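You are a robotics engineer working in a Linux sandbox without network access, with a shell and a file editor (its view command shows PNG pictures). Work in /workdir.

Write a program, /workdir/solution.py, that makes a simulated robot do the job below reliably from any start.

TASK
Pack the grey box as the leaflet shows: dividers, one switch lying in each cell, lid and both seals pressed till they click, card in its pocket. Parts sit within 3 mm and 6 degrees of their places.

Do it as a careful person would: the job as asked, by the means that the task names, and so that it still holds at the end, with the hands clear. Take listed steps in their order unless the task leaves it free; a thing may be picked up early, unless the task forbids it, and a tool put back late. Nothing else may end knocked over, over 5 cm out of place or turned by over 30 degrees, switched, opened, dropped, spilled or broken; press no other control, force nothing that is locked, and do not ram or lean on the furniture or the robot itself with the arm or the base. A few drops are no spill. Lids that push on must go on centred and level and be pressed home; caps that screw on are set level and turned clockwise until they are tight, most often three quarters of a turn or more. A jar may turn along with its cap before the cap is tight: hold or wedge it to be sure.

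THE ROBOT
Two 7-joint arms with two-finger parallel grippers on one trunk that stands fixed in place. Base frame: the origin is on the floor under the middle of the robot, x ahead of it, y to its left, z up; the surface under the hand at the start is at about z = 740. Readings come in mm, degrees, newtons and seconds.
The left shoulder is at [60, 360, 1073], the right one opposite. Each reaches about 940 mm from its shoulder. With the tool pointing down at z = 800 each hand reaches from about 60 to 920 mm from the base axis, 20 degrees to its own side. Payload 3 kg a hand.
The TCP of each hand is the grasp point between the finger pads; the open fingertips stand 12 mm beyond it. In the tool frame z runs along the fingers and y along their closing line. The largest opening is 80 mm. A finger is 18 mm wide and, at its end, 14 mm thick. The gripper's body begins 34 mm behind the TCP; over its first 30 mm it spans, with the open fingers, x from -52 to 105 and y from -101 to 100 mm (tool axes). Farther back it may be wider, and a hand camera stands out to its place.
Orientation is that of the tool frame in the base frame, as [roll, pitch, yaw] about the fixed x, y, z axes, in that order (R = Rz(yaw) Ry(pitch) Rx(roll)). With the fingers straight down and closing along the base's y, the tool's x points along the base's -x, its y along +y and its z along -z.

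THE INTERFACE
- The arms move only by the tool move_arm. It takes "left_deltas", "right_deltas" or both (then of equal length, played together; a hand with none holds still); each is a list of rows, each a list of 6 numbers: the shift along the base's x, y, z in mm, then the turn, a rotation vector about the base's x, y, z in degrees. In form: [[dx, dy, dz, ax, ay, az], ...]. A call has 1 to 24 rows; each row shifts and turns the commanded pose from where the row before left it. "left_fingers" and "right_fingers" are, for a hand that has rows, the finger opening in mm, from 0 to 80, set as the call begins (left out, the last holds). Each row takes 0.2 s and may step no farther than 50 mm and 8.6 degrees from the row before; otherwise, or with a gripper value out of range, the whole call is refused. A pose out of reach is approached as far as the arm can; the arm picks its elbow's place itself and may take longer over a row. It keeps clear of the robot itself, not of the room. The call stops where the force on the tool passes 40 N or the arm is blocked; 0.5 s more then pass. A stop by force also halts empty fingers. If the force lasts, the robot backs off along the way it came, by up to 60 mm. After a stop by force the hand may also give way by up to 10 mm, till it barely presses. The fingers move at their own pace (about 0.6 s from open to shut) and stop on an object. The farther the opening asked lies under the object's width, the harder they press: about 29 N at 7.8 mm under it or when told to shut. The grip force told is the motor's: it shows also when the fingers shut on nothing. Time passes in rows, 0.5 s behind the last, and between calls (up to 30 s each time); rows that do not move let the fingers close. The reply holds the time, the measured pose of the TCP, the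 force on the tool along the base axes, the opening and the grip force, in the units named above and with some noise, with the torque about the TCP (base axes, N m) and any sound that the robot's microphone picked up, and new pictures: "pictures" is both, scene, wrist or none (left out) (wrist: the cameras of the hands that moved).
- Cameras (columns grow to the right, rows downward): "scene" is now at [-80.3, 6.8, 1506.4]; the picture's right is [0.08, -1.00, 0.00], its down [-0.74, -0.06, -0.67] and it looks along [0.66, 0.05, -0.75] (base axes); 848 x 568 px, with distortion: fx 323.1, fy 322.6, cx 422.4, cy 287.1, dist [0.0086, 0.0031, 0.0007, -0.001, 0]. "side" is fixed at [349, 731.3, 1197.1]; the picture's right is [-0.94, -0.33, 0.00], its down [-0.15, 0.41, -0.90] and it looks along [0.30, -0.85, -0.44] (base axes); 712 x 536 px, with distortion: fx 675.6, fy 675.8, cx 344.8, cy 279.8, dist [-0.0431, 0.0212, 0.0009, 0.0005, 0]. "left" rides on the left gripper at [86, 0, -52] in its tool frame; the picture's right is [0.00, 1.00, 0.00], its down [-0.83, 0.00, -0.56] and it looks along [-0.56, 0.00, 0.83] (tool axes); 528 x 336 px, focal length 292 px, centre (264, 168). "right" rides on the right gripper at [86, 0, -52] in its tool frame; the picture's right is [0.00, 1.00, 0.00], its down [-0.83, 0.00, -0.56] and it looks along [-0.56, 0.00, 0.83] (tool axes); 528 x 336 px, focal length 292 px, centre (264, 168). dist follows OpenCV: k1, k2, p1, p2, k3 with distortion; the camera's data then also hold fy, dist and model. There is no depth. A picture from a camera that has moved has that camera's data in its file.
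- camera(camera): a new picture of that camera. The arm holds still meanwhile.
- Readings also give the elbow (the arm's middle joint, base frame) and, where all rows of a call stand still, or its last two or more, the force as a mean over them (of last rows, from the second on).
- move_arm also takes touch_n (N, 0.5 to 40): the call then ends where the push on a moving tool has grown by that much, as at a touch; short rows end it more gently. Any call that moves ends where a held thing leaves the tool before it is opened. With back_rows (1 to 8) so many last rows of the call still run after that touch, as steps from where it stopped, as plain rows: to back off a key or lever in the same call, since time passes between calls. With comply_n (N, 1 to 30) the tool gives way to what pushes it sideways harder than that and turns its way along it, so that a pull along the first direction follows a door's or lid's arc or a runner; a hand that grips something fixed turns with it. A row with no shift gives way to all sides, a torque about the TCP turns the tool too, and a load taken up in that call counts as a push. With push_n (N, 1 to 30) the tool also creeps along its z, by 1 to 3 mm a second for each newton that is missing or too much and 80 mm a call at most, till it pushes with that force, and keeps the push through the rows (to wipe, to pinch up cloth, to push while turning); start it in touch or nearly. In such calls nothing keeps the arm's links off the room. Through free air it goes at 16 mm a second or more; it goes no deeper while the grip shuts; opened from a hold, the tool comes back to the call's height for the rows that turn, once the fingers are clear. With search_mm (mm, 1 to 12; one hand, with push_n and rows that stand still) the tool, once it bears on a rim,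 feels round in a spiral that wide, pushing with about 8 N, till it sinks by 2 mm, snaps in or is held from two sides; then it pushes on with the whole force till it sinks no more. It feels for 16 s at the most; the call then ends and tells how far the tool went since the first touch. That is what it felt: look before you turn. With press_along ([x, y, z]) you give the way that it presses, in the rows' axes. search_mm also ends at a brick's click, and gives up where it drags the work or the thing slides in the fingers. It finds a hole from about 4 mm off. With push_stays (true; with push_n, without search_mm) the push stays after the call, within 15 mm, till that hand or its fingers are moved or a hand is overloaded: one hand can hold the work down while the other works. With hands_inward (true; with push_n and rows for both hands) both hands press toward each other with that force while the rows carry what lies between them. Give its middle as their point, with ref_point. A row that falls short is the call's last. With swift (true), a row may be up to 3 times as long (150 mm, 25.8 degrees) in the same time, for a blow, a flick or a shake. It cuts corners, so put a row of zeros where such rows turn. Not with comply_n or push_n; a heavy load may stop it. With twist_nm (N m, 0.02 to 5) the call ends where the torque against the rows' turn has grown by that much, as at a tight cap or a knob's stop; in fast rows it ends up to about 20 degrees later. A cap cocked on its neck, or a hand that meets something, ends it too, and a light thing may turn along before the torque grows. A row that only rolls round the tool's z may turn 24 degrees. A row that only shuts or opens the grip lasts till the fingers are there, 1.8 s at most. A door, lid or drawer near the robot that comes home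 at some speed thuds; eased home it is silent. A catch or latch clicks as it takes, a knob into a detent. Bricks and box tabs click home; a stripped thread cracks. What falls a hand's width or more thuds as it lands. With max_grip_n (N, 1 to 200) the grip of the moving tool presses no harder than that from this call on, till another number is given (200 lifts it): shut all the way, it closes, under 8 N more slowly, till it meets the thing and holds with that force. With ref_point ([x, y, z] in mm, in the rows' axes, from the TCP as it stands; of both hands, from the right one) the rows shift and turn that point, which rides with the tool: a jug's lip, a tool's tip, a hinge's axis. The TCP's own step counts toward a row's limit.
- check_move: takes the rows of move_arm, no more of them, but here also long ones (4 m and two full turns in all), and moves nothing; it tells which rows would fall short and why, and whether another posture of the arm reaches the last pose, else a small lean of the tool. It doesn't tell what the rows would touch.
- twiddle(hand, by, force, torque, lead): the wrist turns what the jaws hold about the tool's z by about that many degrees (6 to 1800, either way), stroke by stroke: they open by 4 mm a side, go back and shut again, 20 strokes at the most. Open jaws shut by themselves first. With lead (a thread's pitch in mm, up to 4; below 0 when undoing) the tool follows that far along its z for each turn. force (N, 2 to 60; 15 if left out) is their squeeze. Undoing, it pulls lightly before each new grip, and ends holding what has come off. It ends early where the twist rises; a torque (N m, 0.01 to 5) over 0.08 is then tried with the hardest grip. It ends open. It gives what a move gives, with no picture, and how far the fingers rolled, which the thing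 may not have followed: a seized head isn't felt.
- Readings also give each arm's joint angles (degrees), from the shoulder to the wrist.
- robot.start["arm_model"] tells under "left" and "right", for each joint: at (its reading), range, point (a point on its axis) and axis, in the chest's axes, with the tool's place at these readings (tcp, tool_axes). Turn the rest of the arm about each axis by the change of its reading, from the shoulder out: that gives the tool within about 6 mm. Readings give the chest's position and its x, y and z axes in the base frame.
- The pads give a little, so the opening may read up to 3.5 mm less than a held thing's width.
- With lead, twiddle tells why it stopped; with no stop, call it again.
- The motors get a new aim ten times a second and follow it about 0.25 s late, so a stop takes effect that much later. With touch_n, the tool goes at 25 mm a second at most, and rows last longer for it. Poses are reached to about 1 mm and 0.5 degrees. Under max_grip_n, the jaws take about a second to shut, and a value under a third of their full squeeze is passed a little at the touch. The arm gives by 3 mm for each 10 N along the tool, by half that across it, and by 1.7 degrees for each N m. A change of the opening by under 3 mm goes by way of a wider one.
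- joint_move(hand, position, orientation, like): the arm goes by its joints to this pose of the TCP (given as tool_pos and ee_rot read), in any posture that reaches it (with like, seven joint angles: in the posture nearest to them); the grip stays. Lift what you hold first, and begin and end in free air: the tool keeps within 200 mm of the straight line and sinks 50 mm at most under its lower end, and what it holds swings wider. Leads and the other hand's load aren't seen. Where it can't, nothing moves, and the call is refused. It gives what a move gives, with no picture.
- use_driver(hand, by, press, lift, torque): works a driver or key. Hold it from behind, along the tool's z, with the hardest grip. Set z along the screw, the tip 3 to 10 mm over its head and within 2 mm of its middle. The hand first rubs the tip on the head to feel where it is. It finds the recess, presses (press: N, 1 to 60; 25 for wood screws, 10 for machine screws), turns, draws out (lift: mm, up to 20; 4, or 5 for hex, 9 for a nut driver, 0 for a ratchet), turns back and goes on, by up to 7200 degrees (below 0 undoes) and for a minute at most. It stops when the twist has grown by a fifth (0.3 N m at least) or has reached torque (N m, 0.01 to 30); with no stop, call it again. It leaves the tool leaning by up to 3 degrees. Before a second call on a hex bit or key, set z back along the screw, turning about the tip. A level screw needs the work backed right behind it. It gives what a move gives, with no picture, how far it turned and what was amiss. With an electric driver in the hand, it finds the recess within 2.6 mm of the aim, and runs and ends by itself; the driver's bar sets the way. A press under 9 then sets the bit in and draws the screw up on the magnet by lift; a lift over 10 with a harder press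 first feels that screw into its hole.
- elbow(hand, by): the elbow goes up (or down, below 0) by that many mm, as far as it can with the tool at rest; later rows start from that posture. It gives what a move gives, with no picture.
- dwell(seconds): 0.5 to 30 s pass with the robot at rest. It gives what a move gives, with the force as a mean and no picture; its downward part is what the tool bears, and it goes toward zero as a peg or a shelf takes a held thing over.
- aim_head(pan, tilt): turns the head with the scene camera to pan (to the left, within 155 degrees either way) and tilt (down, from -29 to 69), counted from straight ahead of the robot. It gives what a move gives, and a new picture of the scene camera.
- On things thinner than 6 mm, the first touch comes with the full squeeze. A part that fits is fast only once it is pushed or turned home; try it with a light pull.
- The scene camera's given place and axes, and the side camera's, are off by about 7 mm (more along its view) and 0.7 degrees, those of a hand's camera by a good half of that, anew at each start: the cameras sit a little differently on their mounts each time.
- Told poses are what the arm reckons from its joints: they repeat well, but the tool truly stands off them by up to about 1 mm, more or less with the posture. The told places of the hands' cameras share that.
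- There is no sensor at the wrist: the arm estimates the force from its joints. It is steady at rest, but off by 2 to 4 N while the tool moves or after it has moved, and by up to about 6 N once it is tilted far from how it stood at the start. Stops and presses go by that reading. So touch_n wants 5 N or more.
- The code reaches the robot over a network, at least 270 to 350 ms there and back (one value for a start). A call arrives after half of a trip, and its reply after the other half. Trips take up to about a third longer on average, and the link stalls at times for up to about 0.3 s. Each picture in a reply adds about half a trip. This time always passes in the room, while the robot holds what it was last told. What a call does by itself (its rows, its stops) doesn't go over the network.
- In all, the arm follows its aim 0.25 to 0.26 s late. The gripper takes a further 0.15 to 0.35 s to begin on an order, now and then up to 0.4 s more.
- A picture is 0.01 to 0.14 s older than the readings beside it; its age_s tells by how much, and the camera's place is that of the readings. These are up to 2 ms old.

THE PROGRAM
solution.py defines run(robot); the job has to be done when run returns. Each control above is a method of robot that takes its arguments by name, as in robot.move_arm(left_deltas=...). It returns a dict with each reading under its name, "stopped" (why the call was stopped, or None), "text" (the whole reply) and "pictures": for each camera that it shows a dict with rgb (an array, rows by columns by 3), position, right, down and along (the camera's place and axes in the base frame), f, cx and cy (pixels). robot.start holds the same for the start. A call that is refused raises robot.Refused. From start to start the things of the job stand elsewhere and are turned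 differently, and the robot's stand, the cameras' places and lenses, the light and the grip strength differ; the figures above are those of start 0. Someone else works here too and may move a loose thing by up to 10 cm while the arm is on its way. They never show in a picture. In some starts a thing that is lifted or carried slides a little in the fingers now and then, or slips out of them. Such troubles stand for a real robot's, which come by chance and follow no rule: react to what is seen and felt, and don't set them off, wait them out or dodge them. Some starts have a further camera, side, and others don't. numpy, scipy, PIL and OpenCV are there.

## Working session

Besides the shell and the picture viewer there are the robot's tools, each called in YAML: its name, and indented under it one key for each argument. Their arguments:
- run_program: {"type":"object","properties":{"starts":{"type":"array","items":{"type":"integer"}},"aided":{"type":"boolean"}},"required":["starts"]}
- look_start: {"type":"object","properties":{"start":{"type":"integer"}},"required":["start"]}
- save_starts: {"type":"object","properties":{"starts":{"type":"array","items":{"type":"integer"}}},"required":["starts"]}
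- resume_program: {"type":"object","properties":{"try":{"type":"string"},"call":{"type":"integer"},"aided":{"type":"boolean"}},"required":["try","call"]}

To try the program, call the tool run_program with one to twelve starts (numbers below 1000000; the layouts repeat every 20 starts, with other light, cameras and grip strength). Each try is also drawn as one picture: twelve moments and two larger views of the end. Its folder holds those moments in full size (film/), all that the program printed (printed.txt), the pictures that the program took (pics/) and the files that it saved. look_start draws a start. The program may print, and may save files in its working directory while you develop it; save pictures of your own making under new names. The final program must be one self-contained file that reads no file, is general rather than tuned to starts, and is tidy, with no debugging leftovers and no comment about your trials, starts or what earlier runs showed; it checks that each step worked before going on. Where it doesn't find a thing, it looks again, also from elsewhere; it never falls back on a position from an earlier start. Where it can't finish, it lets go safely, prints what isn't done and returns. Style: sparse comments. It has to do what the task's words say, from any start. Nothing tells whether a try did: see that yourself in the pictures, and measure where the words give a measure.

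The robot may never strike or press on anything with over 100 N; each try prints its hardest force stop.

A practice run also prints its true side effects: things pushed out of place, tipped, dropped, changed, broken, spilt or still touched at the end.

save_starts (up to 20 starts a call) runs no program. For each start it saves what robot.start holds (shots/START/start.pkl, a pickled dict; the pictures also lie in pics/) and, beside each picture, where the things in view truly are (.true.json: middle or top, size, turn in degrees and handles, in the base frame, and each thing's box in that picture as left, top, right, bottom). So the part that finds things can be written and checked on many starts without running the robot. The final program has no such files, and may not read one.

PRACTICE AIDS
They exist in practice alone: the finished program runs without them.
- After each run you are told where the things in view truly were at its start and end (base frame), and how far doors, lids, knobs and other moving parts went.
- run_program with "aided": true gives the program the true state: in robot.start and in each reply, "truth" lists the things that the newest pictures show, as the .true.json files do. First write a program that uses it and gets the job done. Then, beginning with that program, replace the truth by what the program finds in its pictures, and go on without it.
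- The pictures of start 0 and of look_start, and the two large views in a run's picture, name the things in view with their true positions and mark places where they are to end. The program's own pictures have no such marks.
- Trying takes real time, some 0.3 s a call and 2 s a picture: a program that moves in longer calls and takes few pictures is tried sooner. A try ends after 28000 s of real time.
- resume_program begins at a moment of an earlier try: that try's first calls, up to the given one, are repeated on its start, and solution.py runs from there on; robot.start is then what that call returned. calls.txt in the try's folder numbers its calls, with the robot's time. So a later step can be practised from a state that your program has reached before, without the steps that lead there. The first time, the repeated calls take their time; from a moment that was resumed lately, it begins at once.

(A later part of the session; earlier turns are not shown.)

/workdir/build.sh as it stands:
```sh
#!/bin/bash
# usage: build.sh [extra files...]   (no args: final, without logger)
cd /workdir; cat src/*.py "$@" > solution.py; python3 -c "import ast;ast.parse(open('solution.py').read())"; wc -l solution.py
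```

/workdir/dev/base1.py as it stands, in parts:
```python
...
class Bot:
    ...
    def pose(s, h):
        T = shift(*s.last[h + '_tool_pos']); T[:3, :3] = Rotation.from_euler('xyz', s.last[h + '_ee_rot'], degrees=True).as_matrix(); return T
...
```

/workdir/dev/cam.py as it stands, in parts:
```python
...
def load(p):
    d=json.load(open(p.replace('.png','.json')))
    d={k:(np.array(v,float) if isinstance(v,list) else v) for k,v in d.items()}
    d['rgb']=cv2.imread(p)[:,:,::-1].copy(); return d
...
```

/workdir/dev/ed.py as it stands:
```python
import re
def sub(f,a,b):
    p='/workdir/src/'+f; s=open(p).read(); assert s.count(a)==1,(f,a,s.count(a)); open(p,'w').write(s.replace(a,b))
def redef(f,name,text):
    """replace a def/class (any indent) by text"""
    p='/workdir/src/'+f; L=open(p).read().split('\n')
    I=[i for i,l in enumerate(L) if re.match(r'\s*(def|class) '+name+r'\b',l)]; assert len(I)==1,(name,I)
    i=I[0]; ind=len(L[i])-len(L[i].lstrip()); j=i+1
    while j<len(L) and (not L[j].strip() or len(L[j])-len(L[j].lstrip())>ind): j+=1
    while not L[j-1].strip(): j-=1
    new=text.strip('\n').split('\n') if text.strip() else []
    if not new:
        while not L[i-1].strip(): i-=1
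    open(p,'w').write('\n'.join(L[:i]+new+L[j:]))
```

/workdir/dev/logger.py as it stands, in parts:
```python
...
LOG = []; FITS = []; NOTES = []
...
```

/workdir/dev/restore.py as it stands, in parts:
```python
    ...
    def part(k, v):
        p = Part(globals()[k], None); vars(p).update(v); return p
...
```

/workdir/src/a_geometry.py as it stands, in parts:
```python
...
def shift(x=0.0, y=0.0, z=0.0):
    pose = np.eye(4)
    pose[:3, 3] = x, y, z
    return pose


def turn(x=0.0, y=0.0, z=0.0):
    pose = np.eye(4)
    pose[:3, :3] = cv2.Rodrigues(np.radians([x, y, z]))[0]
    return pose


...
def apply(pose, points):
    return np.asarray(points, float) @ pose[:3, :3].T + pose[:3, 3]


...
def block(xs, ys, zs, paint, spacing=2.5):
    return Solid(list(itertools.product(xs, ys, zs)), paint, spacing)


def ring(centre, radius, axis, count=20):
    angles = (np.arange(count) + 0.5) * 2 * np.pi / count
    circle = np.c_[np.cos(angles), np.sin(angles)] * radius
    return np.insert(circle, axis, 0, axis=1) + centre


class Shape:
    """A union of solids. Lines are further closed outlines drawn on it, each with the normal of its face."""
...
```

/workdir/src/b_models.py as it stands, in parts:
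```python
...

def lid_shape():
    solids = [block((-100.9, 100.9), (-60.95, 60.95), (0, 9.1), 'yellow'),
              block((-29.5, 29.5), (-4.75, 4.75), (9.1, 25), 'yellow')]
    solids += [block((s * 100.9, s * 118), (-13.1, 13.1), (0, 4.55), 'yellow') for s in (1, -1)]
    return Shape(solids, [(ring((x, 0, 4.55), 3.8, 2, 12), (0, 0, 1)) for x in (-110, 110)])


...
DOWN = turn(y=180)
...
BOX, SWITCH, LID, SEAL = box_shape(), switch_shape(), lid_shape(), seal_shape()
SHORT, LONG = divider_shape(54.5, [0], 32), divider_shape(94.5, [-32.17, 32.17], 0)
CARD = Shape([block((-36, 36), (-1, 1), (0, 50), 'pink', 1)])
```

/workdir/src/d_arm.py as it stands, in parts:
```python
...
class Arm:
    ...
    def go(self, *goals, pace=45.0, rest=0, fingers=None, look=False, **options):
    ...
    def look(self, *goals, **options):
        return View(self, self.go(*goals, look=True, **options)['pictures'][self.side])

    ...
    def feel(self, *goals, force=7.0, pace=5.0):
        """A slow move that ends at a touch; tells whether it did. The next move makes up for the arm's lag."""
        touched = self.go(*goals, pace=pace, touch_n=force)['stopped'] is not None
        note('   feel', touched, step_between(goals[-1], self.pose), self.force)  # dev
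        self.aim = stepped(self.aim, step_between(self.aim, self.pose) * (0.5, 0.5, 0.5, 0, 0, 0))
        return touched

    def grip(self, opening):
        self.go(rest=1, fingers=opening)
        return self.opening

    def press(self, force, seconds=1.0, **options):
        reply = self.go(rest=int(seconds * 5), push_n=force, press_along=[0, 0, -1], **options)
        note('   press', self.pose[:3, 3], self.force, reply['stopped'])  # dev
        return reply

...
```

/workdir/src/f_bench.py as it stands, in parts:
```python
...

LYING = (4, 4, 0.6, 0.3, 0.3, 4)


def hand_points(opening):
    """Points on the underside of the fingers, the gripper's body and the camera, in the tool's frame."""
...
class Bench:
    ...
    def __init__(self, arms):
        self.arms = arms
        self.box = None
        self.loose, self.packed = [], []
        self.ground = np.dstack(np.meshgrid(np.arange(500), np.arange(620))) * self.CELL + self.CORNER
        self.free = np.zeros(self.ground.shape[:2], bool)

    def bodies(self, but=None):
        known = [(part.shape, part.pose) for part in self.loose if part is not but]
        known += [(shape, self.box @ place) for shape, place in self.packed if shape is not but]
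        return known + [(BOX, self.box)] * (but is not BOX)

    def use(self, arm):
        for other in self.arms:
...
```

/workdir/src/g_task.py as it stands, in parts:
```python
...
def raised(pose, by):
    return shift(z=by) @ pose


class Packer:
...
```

View /workdir/start0/pics/000_side.png

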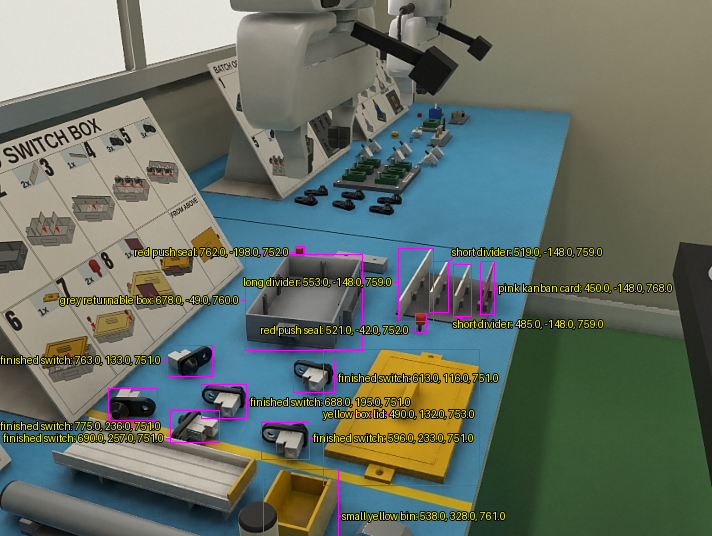

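```bash
cd /workdir; cat runs/012_start8/notes.txt | cut -c1-170 | sed -n 1,400p | grep -v "feel False" | tail -95
```

```text
75 PLAN switch [ 2.21  2.2   3.55 10.4  12.19] left [617.23 201.51 740.87  -0.13  -0.21  29.97] [-0.07 -0.24 -0.  ]
76    check None
77 track switch 0.95 162 [-0.31  1.98 -0.33 -1.85 -0.63 -1.51]
81    grip 7.40 [0.6 0.2 0.7]
83 held switch 0.70 151 [-0.74 -0.41  0.23  0.12  0.13  0.19] 7.10
83 box 0.98 229 [ 0.41  0.07 -0.16  0.03  0.02 -0.26]
88 box 0.93 285 [-3.56 -0.1  -0.04  0.01  0.01 -0.42]
88 track switch 0.90 125 [-1.56 -0.07 -0.32  1.12  2.65 -0.72]
88 DONE [-0.49  1.48 -0.27 -2.64  1.14 -0.3 ]
88 PLAN switch [ 2.34  3.68 10.34 15.13] left [592.17 130.04 739.97  -0.05  -0.06  -0.18] [-0.05 -0.06 -0.  ]
89    check None
90 track switch 0.87 157 [-0.39  0.69 -0.07  1.08  0.32  1.93]
94    grip 7.40 [ 0.1  1.4 -2. ]
96 held switch 0.68 153 [-0.31  0.34  0.31  0.21  0.27 -0.08] 7.40
96 box 0.97 195 [ 1.09  0.19  0.04 -0.03 -0.04 -0.41]
101 box 0.97 283 [-2.83 -0.14  0.31 -0.03  0.02 -0.6 ]
101 track switch 0.91 137 [-0.46  0.44 -0.23  0.45  2.54  2.42]
101 DONE [-1.03  2.54 -0.53 -2.54  0.43  3.02]
101 PLAN switch [ 3.38 10.37 11.37] left [509.96 136.61 739.52   0.18   0.28  70.81] [-0.01  0.31  0.  ]
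102    check None
103 track switch 0.92 171 [-0.01  0.7   0.07 -0.91 -1.9  -0.15]
107    grip 7.10 [ 0.3  0.7 -0.8]
109 held switch 0.76 151 [-0.18  0.61  0.1   0.08  0.12  0.34] 7.10
109 box 0.91 453 [-0.1  -0.09 -0.66  0.03 -0.02 -0.29]
114 box 0.91 578 [-4.39  1.51 -0.07  0.04 -0.02  1.91]
114 track switch 0.89 134 [-1.83  1.23 -0.35  0.51  3.07  4.47]
114 DONE [-0.49  4.12 -0.27 -3.07  0.51  2.57]
114 PLAN switch [10.29 11.46] right [673.37  94.67 739.53  -0.24   0.15 134.16] [-0.18 -0.13 -0.  ]
116    check None
117 track switch 0.87 179 [ 0.33  0.06 -0.08 -0.59 -0.77 -0.33]
121    grip 7.10 [ 2.3 -0.6  0.9]
123 held switch 0.68 28 [-0.12 -0.75 -0.12  0.04 -0.05  0.22] 7.10
123 box 0.84 397 [-0.04 -0.01  0.41 -0.07 -0.08 -0.26]
128 box 0.87 416 [-1.83  0.18 -0.24 -0.13 -0.08 -0.2 ]
128 track switch 0.68 159 [-0.54 -1.34 -0.04  1.16 -0.03  0.41]
128 DONE [1.44 1.32 0.19 0.04 1.16 0.61]
128 PLAN switch [11.66] left [761.59 219.9  739.33  -0.08  -0.03 160.15] [-10.18 -28.28  -0.  ]
130    check None
132 track switch 0.91 183 [ 0.34  1.29 -0.17  2.66  0.73 -0.45]
136    grip 7.40 [ 1.8  0.8 -0.8]
138 held switch 0.81 153 [ 0.13  0.62 -0.09 -0.17  1.76  0.26] 7.40
138 box 0.94 352 [-0.1  -0.42 -0.22 -0.09 -0.04  0.04]
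141    !! stopped in row 4 (left hand): touch 
141    feel True [ 0.42  0.22  8.37 -0.03  0.04 -0.28] [-0.1  0.7 -2.7]
143 box 0.92 403 [-3.05 -2.36 -0.1  -0.01 -0.06 -1.87]
143 track switch 0.90 168 [-0.96 -1.19 -0.33 -1.86  2.17 -0.46]
143 DONE [-0.15  3.79 -0.23 -2.16 -1.87  1.42]
143 PLAN lid [1.8] left [390.69  90.68 739.56   0.02   0.1   96.19] [-0.05  0.07  0.  ]
144    check None
145 track lid 0.98 277 [-0.39 -0.97  0.16  0.1   0.01  0.23]
149    grip 9.70 [ 1.5  0.4 -0.4]
151 held lid 0.91 115 [ 0.45 -0.3  -0.07 -0.13  0.11  0.21] 9.70
151 box 1.00 72 [-0.02  0.21  0.08 -0.   -0.   -0.01]
155    !! stopped in row 3 (left hand): touch 
155    feel True [ 0.29 -0.74  4.08 -0.04 -0.15 -0.06] [ 0.2  0.3 -2. ]
156    !!  {'heard': 'snap'}
156    press [534.8 -55.5 796.2] [-8.2  4.2 23. ] None
158 box 0.00 4 [0. 0. 0. 0. 0. 0.]
158 track lid 0.97 235 [ 0.38  0.55  0.54 -0.09  0.26 -0.04]
158 DONE [ 0.54 -0.31  0.54  0.26  0.1  -0.04]
158 PLAN seal [2.34 2.15] right [ 652.32 -254.23  740.02   -0.01   -0.11   -1.04] [-0.01 -0.11 -0.  ]
160    check None
161 track seal 0.85 58 [ 0.62  1.45 -0.23 -0.29  0.32 -0.05]
165    grip 12.90 [ 2.9 -1.1  1.3]
167 held seal 0.69 40 [ 0.45  0.01  0.11  0.09 -0.25  0.  ] 12.90
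167 box 0.42 91 [ 4.66 -1.64  0.31  0.01  0.07 -0.88]
170    !! stopped in row 4 (right hand): touch 
170    feel True [ 0.35 -0.02  4.87  0.14 -0.29  0.25] [ 3.  -1.2  1. ]
171    press [537.9  56.3 794.8] [ 0.9 -5.5 15.6] None
173 box 0.60 189 [0.29 1.07 0.16 0.01 0.02 0.03]
173 track seal 0.93 34 [ 2.09  0.63 -0.03 -0.98  1.14 -0.05]
173 DONE [ 0.97  1.62 -0.03 -1.5   0.08 -0.05]
173 PLAN seal [2.1] right [680.75 -38.67 739.99  -0.01  -0.24   1.92] [-0.   -0.24 -0.  ]
174    check None
175 track seal 0.87 56 [-0.48  0.97 -0.41 -0.19 -0.96 -0.13]
179    grip 12.40 [ 1.5 -0.1 -0.3]
181 held seal 0.84 36 [-0.4  -0.24  0.07  0.04  1.05 -0.  ] 12.40
181 box 0.00 5 [ 2.92 -1.96 -1.22 -0.02 -0.11 -0.21]
184    !! stopped in row 4 (right hand): touch 
184    feel True [ 0.27  0.18  4.12 -0.   -0.05  0.33] [ 0.8 -0.9  1. ]
185    press [ 532.8 -164.4  794.9] [-3.1 -1.4 14.6] None
187 box 0.00 1 [ 3.83  3.94  1.   -0.12  0.03 -0.16]
187 track seal 0.98 34 [ 2.16 -0.49  0.    0.8   1.05 -0.03]
187 DONE [ 1.81  0.74  0.    0.14  1.31 -0.03]
187 PLAN card [1.42] right [ 349.13 -147.94  743.     -0.     -0.    -90.47] [ 0. -0.  0.]
188    check None
189 track card 0.78 372 [-1.1   0.02  0.04  0.47  0.31  0.11]
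193    grip 0.90 [ 5.4 -2.   1.8]
195 held card 0.98 156 [-0.53 -0.84  0.02  0.25 -0.18 -0.1 ] 0.70
195 box 0.87 69 [ 0.65 -3.    0.08 -0.   -0.01 -1.18]
199    !! stopped in row 5 (right hand): touch 
199    feel True [ 0.23 -0.31  3.82  0.25 -0.15  0.65] [ 2.5 -0.6  1.5]
201 box 0.74 87 [ 0.64  0.74  0.02  0.   -0.08  0.02]
201 track card 0.99 290 [ 0.61 -0.24  0.13  0.15 -0.2   0.77]
201 DONE [0.89 0.13 0.11 0.2  0.16 0.75]
```

View /workdir/pics/layouts.png

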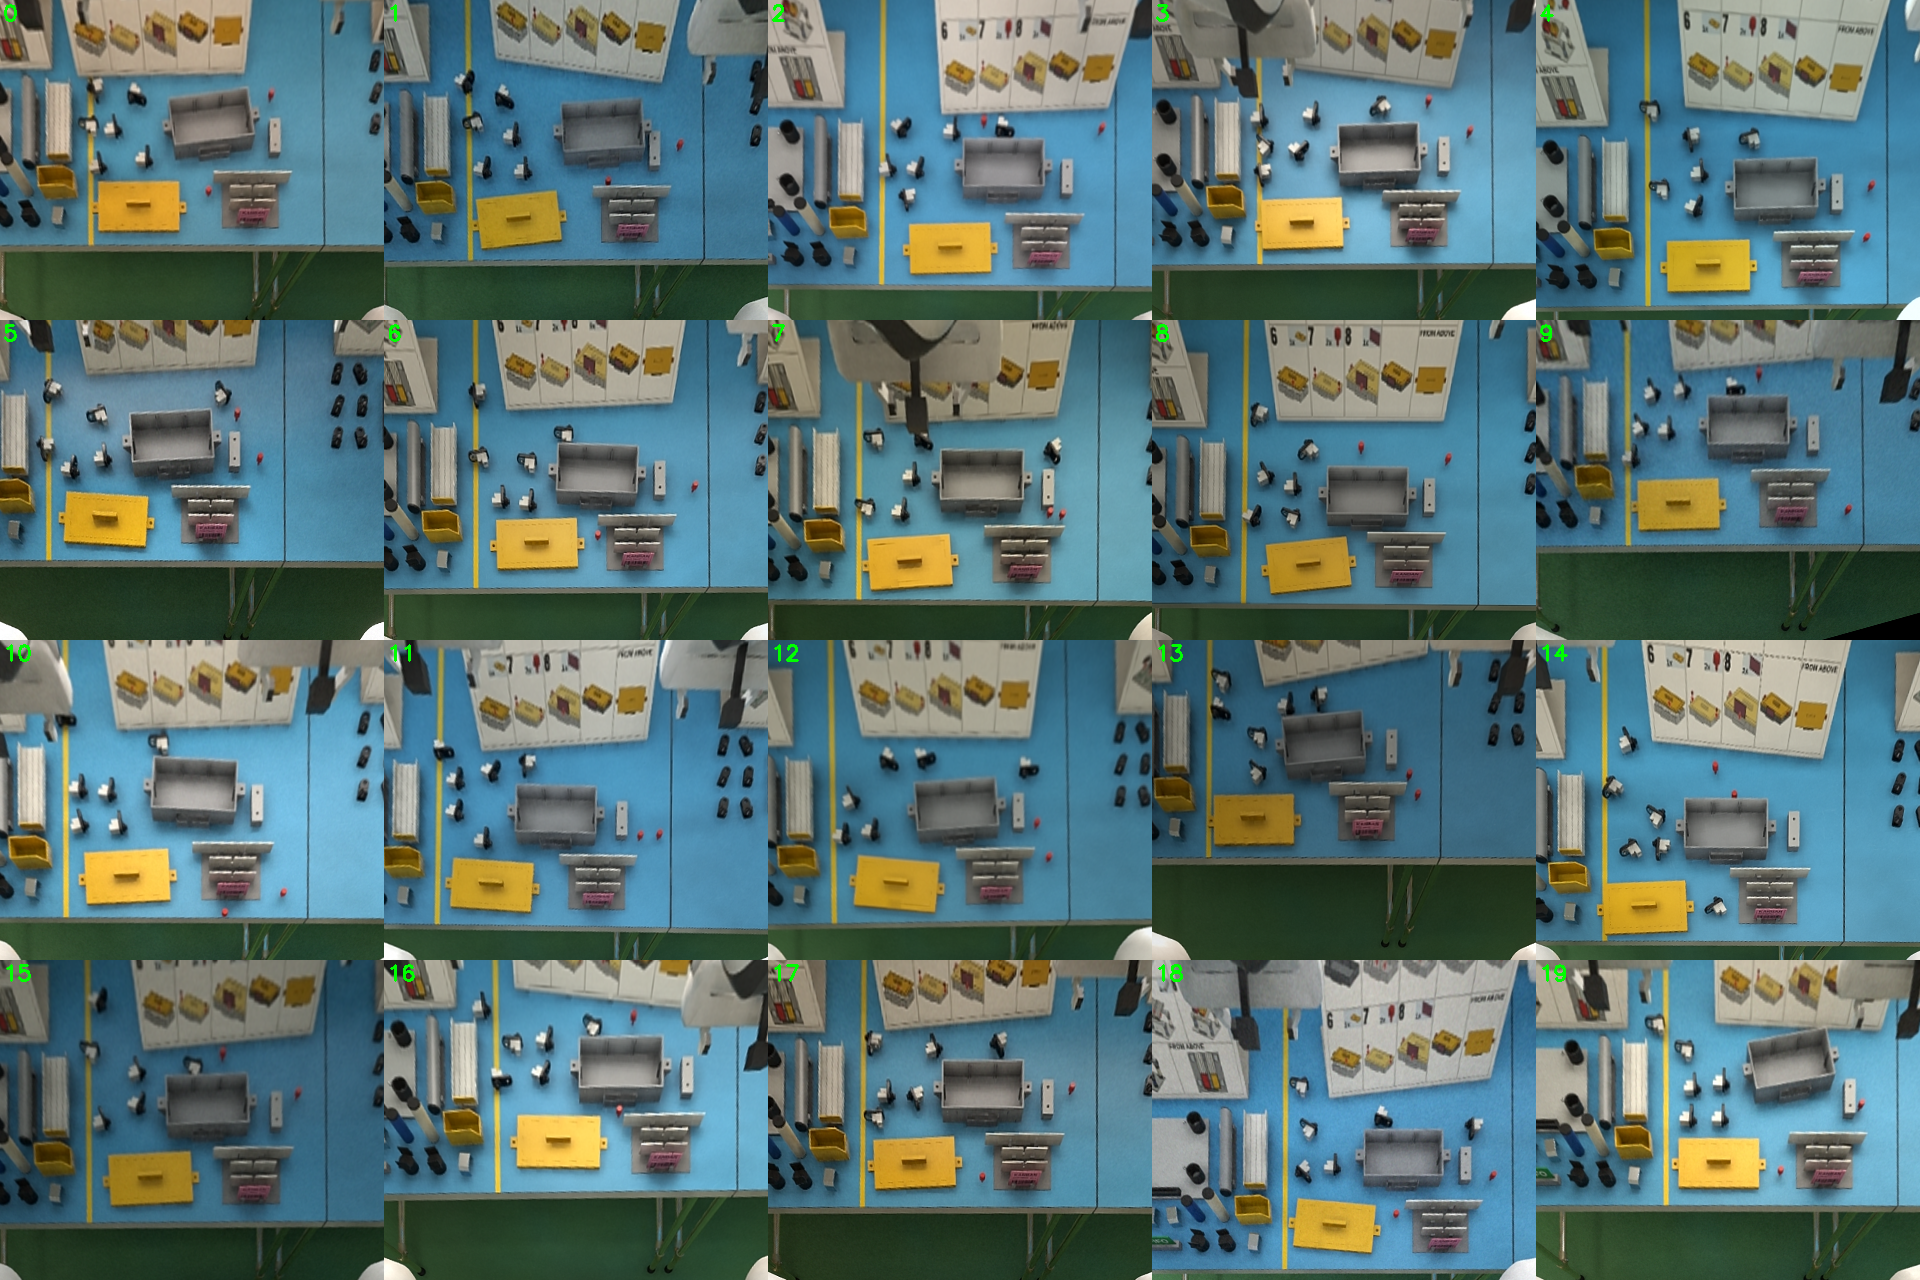

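```bash
cd /workdir && sed -n 165,175p runs/012_start8/calls.txt | cut -c1-200; cat > dev/x2.py <<'EOF'
def _run(robot):
    P = Packer(robot); a = P.arms[1]
    for f in (12, 18, 22, 26, 30):
        r = a.press(f); print(f, r.get('heard'), a.pose[:3, 3], a.force, a.opening, [(t['centre'], t['tilt']) for t in r.get('truth', []) if 'seal' in t['name']])
    a.grip(25); a.look(raised(a.aim, 60)); print([(t['name'], t['centre'], t['tilt']) for t in LOG[-1][2]['truth'] if 'seal' in t['name'] or 'box' in t['name']])
def _snapshot(): pass
EOF
./build.sh dev/logger.py dev/x2.py
```

```text
165 371.2 s move_arm
166 372.6 s move_arm
167 376.4 s move_arm
168 378.1 s move_arm
169 379.4 s move_arm
170 381.2 s move_arm
171 383.1 s move_arm
172 385.4 s move_arm
173 386.8 s move_arm
174 388.0 s check_move
175 390.0 s move_arm
993 solution.py
```

resume_program:
  try: "012_start8"
  call: 170
  aided: true

```text
start 8: the program ran to its end; ended at 395 s after 7 calls; force stops 0; side effects: none; picture: runs/020_start8/film.png
truly, at the start (base frame, mm): grey returnable box middle [546.0, -53.0, 760.0], turned -90.0 degrees; short divider middle [419.0, -148.0, 759.0], turned -90.0 degrees; short divider middle [385.0, -148.0, 759.0], turned -90.0 degrees; long divider middle [453.0, -148.0, 759.0], turned -90.0 degrees; finished switch middle [514.0, 227.0, 751.0], turned -24.0 degrees; finished switch middle [618.0, 204.0, 751.0], turned 29.0 degrees; finished switch middle [762.0, 220.0, 751.0], turned 160.0 degrees; finished switch middle [593.0, 131.0, 751.0], turned 1.0 degrees; finished switch middle [510.0, 137.0, 751.0], turned 71.0 degrees; finished switch middle [673.0, 96.0, 751.0], turned 134.0 degrees; pink kanban card middle [350.0, -148.0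, 768.0], turned -90.0 degrees; yellow box lid middle [391.0, 91.0, 753.0], turned -84.0 degrees; red push seal middle [680.0, -38.0, 752.0], turned -139.0 degrees; red push seal middle [653.0, -254.0, 752.0], turned 122.0 degrees; white glide track middle [588.0, 323.0, 759.0], turned -90.0 degrees; second cover tip middle [590.0, -464.0, 758.0], slid to 0.0 (shut 0.0, open 4.0)
truly, at the end (base frame, mm): grey returnable box middle [530.0, -53.0, 760.0], turned -91.0 degrees; short divider middle [537.0, -21.0, 760.0], turned 179.0 degrees; short divider middle [535.0, -85.0, 760.0], turned 179.0 degrees; long divider middle [536.0, -53.0, 760.0], turned -91.0 degrees; finished switch middle [570.0, 12.0, 755.0], turned -87.0 degrees; finished switch middle [568.0, -54.0, 755.0], turned -90.0 degrees; finished switch middle [511.0, -116.0, 755.0], turned -90.0 degrees; finished switch middle [567.0, -117.0, 755.0], turned -87.0 degrees; finished switch middle [514.0, 12.0, 755.0], turned -88.0 degrees; finished switch middle [509.0, -54.0, 755.0], turned -91.0 degrees; pink kanban card middle [350.0, -148.0, 768.0], turned -90.0 degrees; yellow box lid middle [536.0, -53.0, 786.0], turned -91.0 degrees; red push seal middle [680.0, -38.0, 752.0], turned -139.0 degrees; red push seal middle [539.0, 57.0, 779.0], turned 76.0 degrees; long cream post middle [432.0, 410.0, 787.0], turned -90.0 degrees; short blue post middle [432.0, 472.0, 775.0], turned -90.0 degrees
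truly, parts that move: second cover tip slides from 0 (shut) to 4 (open) mm: 0 at the start, 0 to 0 on the way, 0 at the end; first cover tip slides from 0 (shut) to 4 (open) mm: 0 at the start, 0 to 0 on the way, 0 at the end; fourth cover tip slides from 0 (shut) to 4 (open) mm: 0 at the start, 0 to 0 on the way, 0 at the end
12 None [537.8  56.2 794.8] [ 1.3 -4.2 11.5] 12.9 [([680.0, -38.0, 752.0], 0), ([537.0, 56.0, 780.0], 2)]
18 None [537.9  56.4 794.7] [-0.1 -5.2 17.5] 12.9 [([680.0, -38.0, 752.0], 0), ([537.0, 56.0, 780.0], 2)]
22 None [538.1  56.6 794.6] [-1.4 -6.3 21.8] 12.9 [([680.0, -38.0, 752.0], 0), ([537.0, 56.0, 780.0], 2)]
26 None [538.4  56.9 794.5] [-1.6 -5.8 25.6] 12.9 [([680.0, -38.0, 752.0], 0), ([538.0, 57.0, 780.0], 2)]
30 None [538.6  57.4 794.6] [-3.5 -6.7 29.3] 12.9 [([680.0, -38.0, 752.0], 0), ([538.0, 57.0, 780.0], 2)]
[('grey returnable box', [530.0, -53.0, 760.0], 0), ('yellow box lid', [536.0, -53.0, 786.0], 0), ('red push seal', [680.0, -38.0, 752.0], 0), ('red push seal', [539.0, 57.0, 779.0], 0)]
cpu 0 s, calls 8
```

```bash
cd /workdir && cat > dev/x2.py <<'EOF'
def _run(robot):
    P = Packer(robot); a = P.arms[1]
    a.grip(25); a.go(raised(a.aim, 14)); a.grip(0); a.feel(raised(a.aim, -12), force=5); print(a.pose[:3, 3], LOG[-1][2].get('heard'))
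    for f in (4, 8, 12, 18, 24):
        r = a.press(f); print(f, r.get('heard'), a.pose[:3, 3], a.force, a.opening, [(t['centre'], t['tilt']) for t in r.get('truth', []) if 'seal' in t['name']][1:])
    a.look(raised(a.aim, 60)); print([(t['name'], t['centre'], t['tilt'], t['foot_top_z']) for t in LOG[-1][2]['truth'] if 'seal' in t['name'] or 'box' in t['name']])
def _snapshot(): pass
EOF
./build.sh dev/logger.py dev/x2.py
```

```text
994 solution.py
```

resume_program:
  try: "012_start8"
  call: 170
  aided: true

```text
start 8: the program ran to its end; ended at 398 s after 10 calls; force stops 0; side effects: none; picture: runs/021_start8/film.png
truly, at the start (base frame, mm): grey returnable box middle [546.0, -53.0, 760.0], turned -90.0 degrees; short divider middle [419.0, -148.0, 759.0], turned -90.0 degrees; short divider middle [385.0, -148.0, 759.0], turned -90.0 degrees; long divider middle [453.0, -148.0, 759.0], turned -90.0 degrees; finished switch middle [514.0, 227.0, 751.0], turned -24.0 degrees; finished switch middle [618.0, 204.0, 751.0], turned 29.0 degrees; finished switch middle [762.0, 220.0, 751.0], turned 160.0 degrees; finished switch middle [593.0, 131.0, 751.0], turned 1.0 degrees; finished switch middle [510.0, 137.0, 751.0], turned 71.0 degrees; finished switch middle [673.0, 96.0, 751.0], turned 134.0 degrees; pink kanban card middle [350.0, -148.0, 768.0], turned -90.0 degrees; yellow box lid middle [391.0, 91.0, 753.0], turned -84.0 degrees; red push seal middle [680.0, -38.0, 752.0], turned -139.0 degrees; red push seal middle [653.0, -254.0, 752.0], turned 122.0 degrees; white glide track middle [588.0, 323.0, 759.0], turned -90.0 degrees; second cover tip middle [590.0, -464.0, 758.0], slid to 0.0 (shut 0.0, open 4.0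)
truly, at the end (base frame, mm): grey returnable box middle [530.0, -53.0, 760.0], turned -91.0 degrees; pink kanban card middle [350.0, -148.0, 768.0], turned -90.0 degrees; yellow box lid middle [536.0, -53.0, 786.0], turned -91.0 degrees; red push seal middle [680.0, -38.0, 752.0], turned -139.0 degrees; red push seal middle [538.0, 57.0, 778.0], turned 76.0 degrees; long cream post middle [432.0, 410.0, 787.0], turned -90.0 degrees; short blue post middle [432.0, 472.0, 775.0], turned -90.0 degrees; black pipe saddle middle [360.0, 466.0, 762.0], turned -99.0 degrees; green sign middle [356.0, 560.0, 766.0], turned -90.0 degrees; black pipe saddle middle [360.0, 398.0, 762.0], turned -79.0 degrees; steel pipe clip middle [428.0, 532.0, 753.0], turned -82.0 degrees; white glide track middle [588.0, 323.0, 759.0], turned -90.0 degrees; steel pipe clip middle [360.0, 328.0, 753.0], turned -97.0 degrees; short blue post middle [432.0, 648.0, 775.0], turned -90.0 degrees; black pipe saddle middle [360.0, 654.0, 762.0], turned -84.0 degrees; small yellow bin middle [438.0, 328.0, 761.0], turned 3.0 degrees
truly, parts that move: second cover tip slides from 0 (shut) to 4 (open) mm: 0 at the start, 0 to 0 on the way, 0 at the end
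[537.8  56.1 802.2] snap
4 None [537.9  56.1 802.2] [ 3.2 -1.3  3.9] 0.0 [([538.0, 56.0, 778.0], 0)]
8 None [537.9  56.2 802.1] [ 1.5 -3.1  8.3] 0.0 [([538.0, 56.0, 778.0], 0)]
12 None [538.   56.3 802. ] [-1.  -4.8 12.9] 0.0 [([538.0, 56.0, 778.0], 0)]
18 None [538.2  56.6 802. ] [ 0.6 -4.7 18.4] 0.0 [([538.0, 56.0, 778.0], 0)]
24 None [538.4  58.7 801.4] [-0.6 -2.4 22.7] 0.0 [([538.0, 58.0, 777.0], 2)]
[('grey returnable box', [530.0, -53.0, 760.0], 0, [740.0, 780.0]), ('yellow box lid', [536.0, -53.0, 786.0], 0, [774.0, 799.0]), ('red push seal', [680.0, -38.0, 752.0], 0, [740.0, 765.0]), ('red push seal', [538.0, 57.0, 778.0], 0, [765.0, 790.0])]
cpu 0 s, calls 11
```

```bash
cd /workdir
cd dev && python3 - <<'EOF'
from ed import *
redef('b_models.py','lid_shape','''
def lid_shape(foot=0.0, below=()):
    solids = [block((-100.9, 100.9), (-60.95, 60.95), (foot, foot + 9.1), 'yellow'),
              block((-29.5, 29.5), (-4.75, 4.75), (foot + 9.1, foot + 25), 'yellow')]
    solids += [block((s * 100.9, s * 118), (-13.1, 13.1), (foot, foot + 4.55), 'yellow') for s in (1, -1)]
    return Shape([*solids, *below], [(ring((x, 0, foot + 4.55), 3.8, 2, 12), (0, 0, 1)) for x in (-110, 110)])
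''')
sub('b_models.py',"SHORT, LONG =","CLOSED_BOX = lid_shape(33.6, BOX.solids)\nSHORT, LONG =")

open('/workdir/src/e_kinds.py','w').write('''

# ---------------------------------------------------------------- how the parts are held and where they go

def grips(point, headings, pitches, width, cost=0.0):
    """Ways to pinch a point of a part, each as (tool pose in the part's frame, width between the pads, cost)."""
    return [(shift(*point) @ turn(z=heading) @ DOWN @ turn(y=pitch) @ shift(z=-6), width, cost + abs(pitch) / 6)
            for heading in headings for pitch in pitches]


class Kind:
    """A part goes into the box in one of its grasps; the other holds only serve to set it down elsewhere.

    It is lowered by way of the stages, heights over its seat, and is in if it gets lower than slack.
    """

    def __init__(self, name, shape, grasps, holds, stages, slack):
        self.name, self.shape, self.stages, self.slack = name, shape, stages, slack
        self.grasps, self.holds = grasps, grasps + holds


STRAIGHT, LEANING = (0, 10, -10), (20, -20, 30, -30, 40, -40)
SHORT_DIVIDER = Kind('short divider', SHORT,
                     grips((-16, 0, 24), [0], STRAIGHT + LEANING[:2], 3) + grips((16, 0, 24), [180], STRAIGHT + LEANING[:2], 3),
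                     [], (48, 39, 28, -3), 6)
LONG_DIVIDER = Kind('long divider', LONG,
                    grips((-12, 0, 24), [0], STRAIGHT, 3) + grips((12, 0, 24), [180], STRAIGHT, 3),
                    [], (48, 39, 28, -3), 6)
DOOR_SWITCH = Kind('switch', SWITCH,
                   grips((14.5, -6.1, 19), [0], STRAIGHT, 7.4) + grips((14.5, -6.1, 19), [180], STRAIGHT, 7.4, 3),
                   grips((14.5, -6.1, 19), [0, 180], LEANING, 7.4) + grips((-8.35, 10, 13), [90, -90], STRAIGHT + LEANING, 23.5, 1),
                   (42, 15, 0), 2)
BOX_LID = Kind('lid', LID, grips((0, 0, 17), [0, 180], STRAIGHT, 9.8), [], (20, 10, -2), 7)
PUSH_SEAL = Kind('seal', SEAL, grips((0, 0, 21.5), range(0, 360, 15), STRAIGHT, 13.2),
                 grips((0, 0, 21.5), range(0, 360, 15), LEANING, 13.2), (28, 17, 4), 7)
KANBAN = Kind('card', CARD, grips((0, 0, 46), [0, 180], STRAIGHT, 1.5), [], (40, 28, 18, -4), 5)


def slot(x, y, z, *yaws):
    """The poses in the box's frame that fill one place equally well."""
    return [shift(x, y, z) @ turn(z=yaw) for yaw in yaws]


LEAFLET = [('the short dividers', SHORT_DIVIDER, [slot(x, 0, 4, 90, -90) for x in (-32.17, 32.17)]),
           ('the long divider', LONG_DIVIDER, [slot(0, 0, 4, 0)]),
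           ('the back row of switches', DOOR_SWITCH, [slot(x, 28.25, 4, 0) for x in (-64.33, 0, 64.33)]),
           ('the front row of switches', DOOR_SWITCH, [slot(x, -28.25, 4, 0) for x in (-64.33, 0, 64.33)]),
           ('the lid', BOX_LID, [slot(0, 0, 33.6, 0, 180)]),
           ('the seals', PUSH_SEAL, [slot(x, 0, 25.2, *range(0, 360, 15)) for x in (-110, 110)]),
           ('the card', KANBAN, [slot(0, -66.4, 4, 0)])]


class Part:
    """grasp is the tool's pose in the part's frame while it is held; place is its pose in the box's once packed."""

    def __init__(self, kind, pose):
        self.kind, self.shape, self.pose = kind, kind.shape, pose
        self.grasp = self.width = self.place = None

    @property
    def middle(self):
        return apply(self.pose, self.shape.middle)
''')
sub('f_bench.py',"LYING = (4, 4, 0.6, 0.3, 0.3, 4)\n\n\n","")
sub('f_bench.py',"        self.box = None\n","        self.box, self.shell = None, BOX\n")
redef('f_bench.py','bodies','''
    def bodies(self, but=None):
        known = [(part.shape, part.pose) for part in self.loose if part is not but]
        known += [(part.shape, self.box @ part.place) for part in self.packed if part is not but]
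        return known + [(self.shell, self.box)] * (but is not self.shell)
''')
EOF
grep -h '"name": "\(finished\|short\|long\|red push\|pink\|yellow box\)' -A0 ../start0/pics/000_scene*.json | head -3; ls ../start0/pics; python3 -c "
import json
d=json.load(open('/workdir/shots/0/pics/000_scene.true.json')); print(d.keys()); 
for t in d['things']: print(t['name'], t['centre'], t.get('size'))
print(d['things'][3])" | awk '!s[$1$2]++' | cut -c1-260
```

```text
000_left.json
000_left.png
000_right.json
000_right.png
000_scene.json
000_scene.png
000_side.json
000_side.png
dict_keys(['time_s', 'things'])
grey returnable box [678.0, -49.0, 760.0] [236.0, 128.0, 40.0]
short divider [519.0, -148.0, 759.0] [109.0, 3.0, 32.0]
long divider [553.0, -148.0, 759.0] [189.0, 3.0, 32.0]
finished switch [596.0, 233.0, 751.0] [49.0, 43.0, 22.0]
pink kanban card [450.0, -148.0, 768.0] [72.0, 2.0, 50.0]
yellow box lid [490.0, 132.0, 753.0] [236.0, 122.0, 26.0]
red push seal [521.0, -42.0, 752.0] [14.0, 14.0, 25.0]
second cover tip [690.0, -464.0, 758.0] None
small yellow bin [538.0, 328.0, 761.0] [48.0, 80.0, 42.0]
{'name': 'long divider', 'centre': [553.0, -148.0, 759.0], 'size': [189.0, 3.0, 32.0], 'yaw': -90.0, 'tilt': 0, 'foot_top_z': [743.0, 775.0], 'box': [459, 295, 523, 306]}
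```

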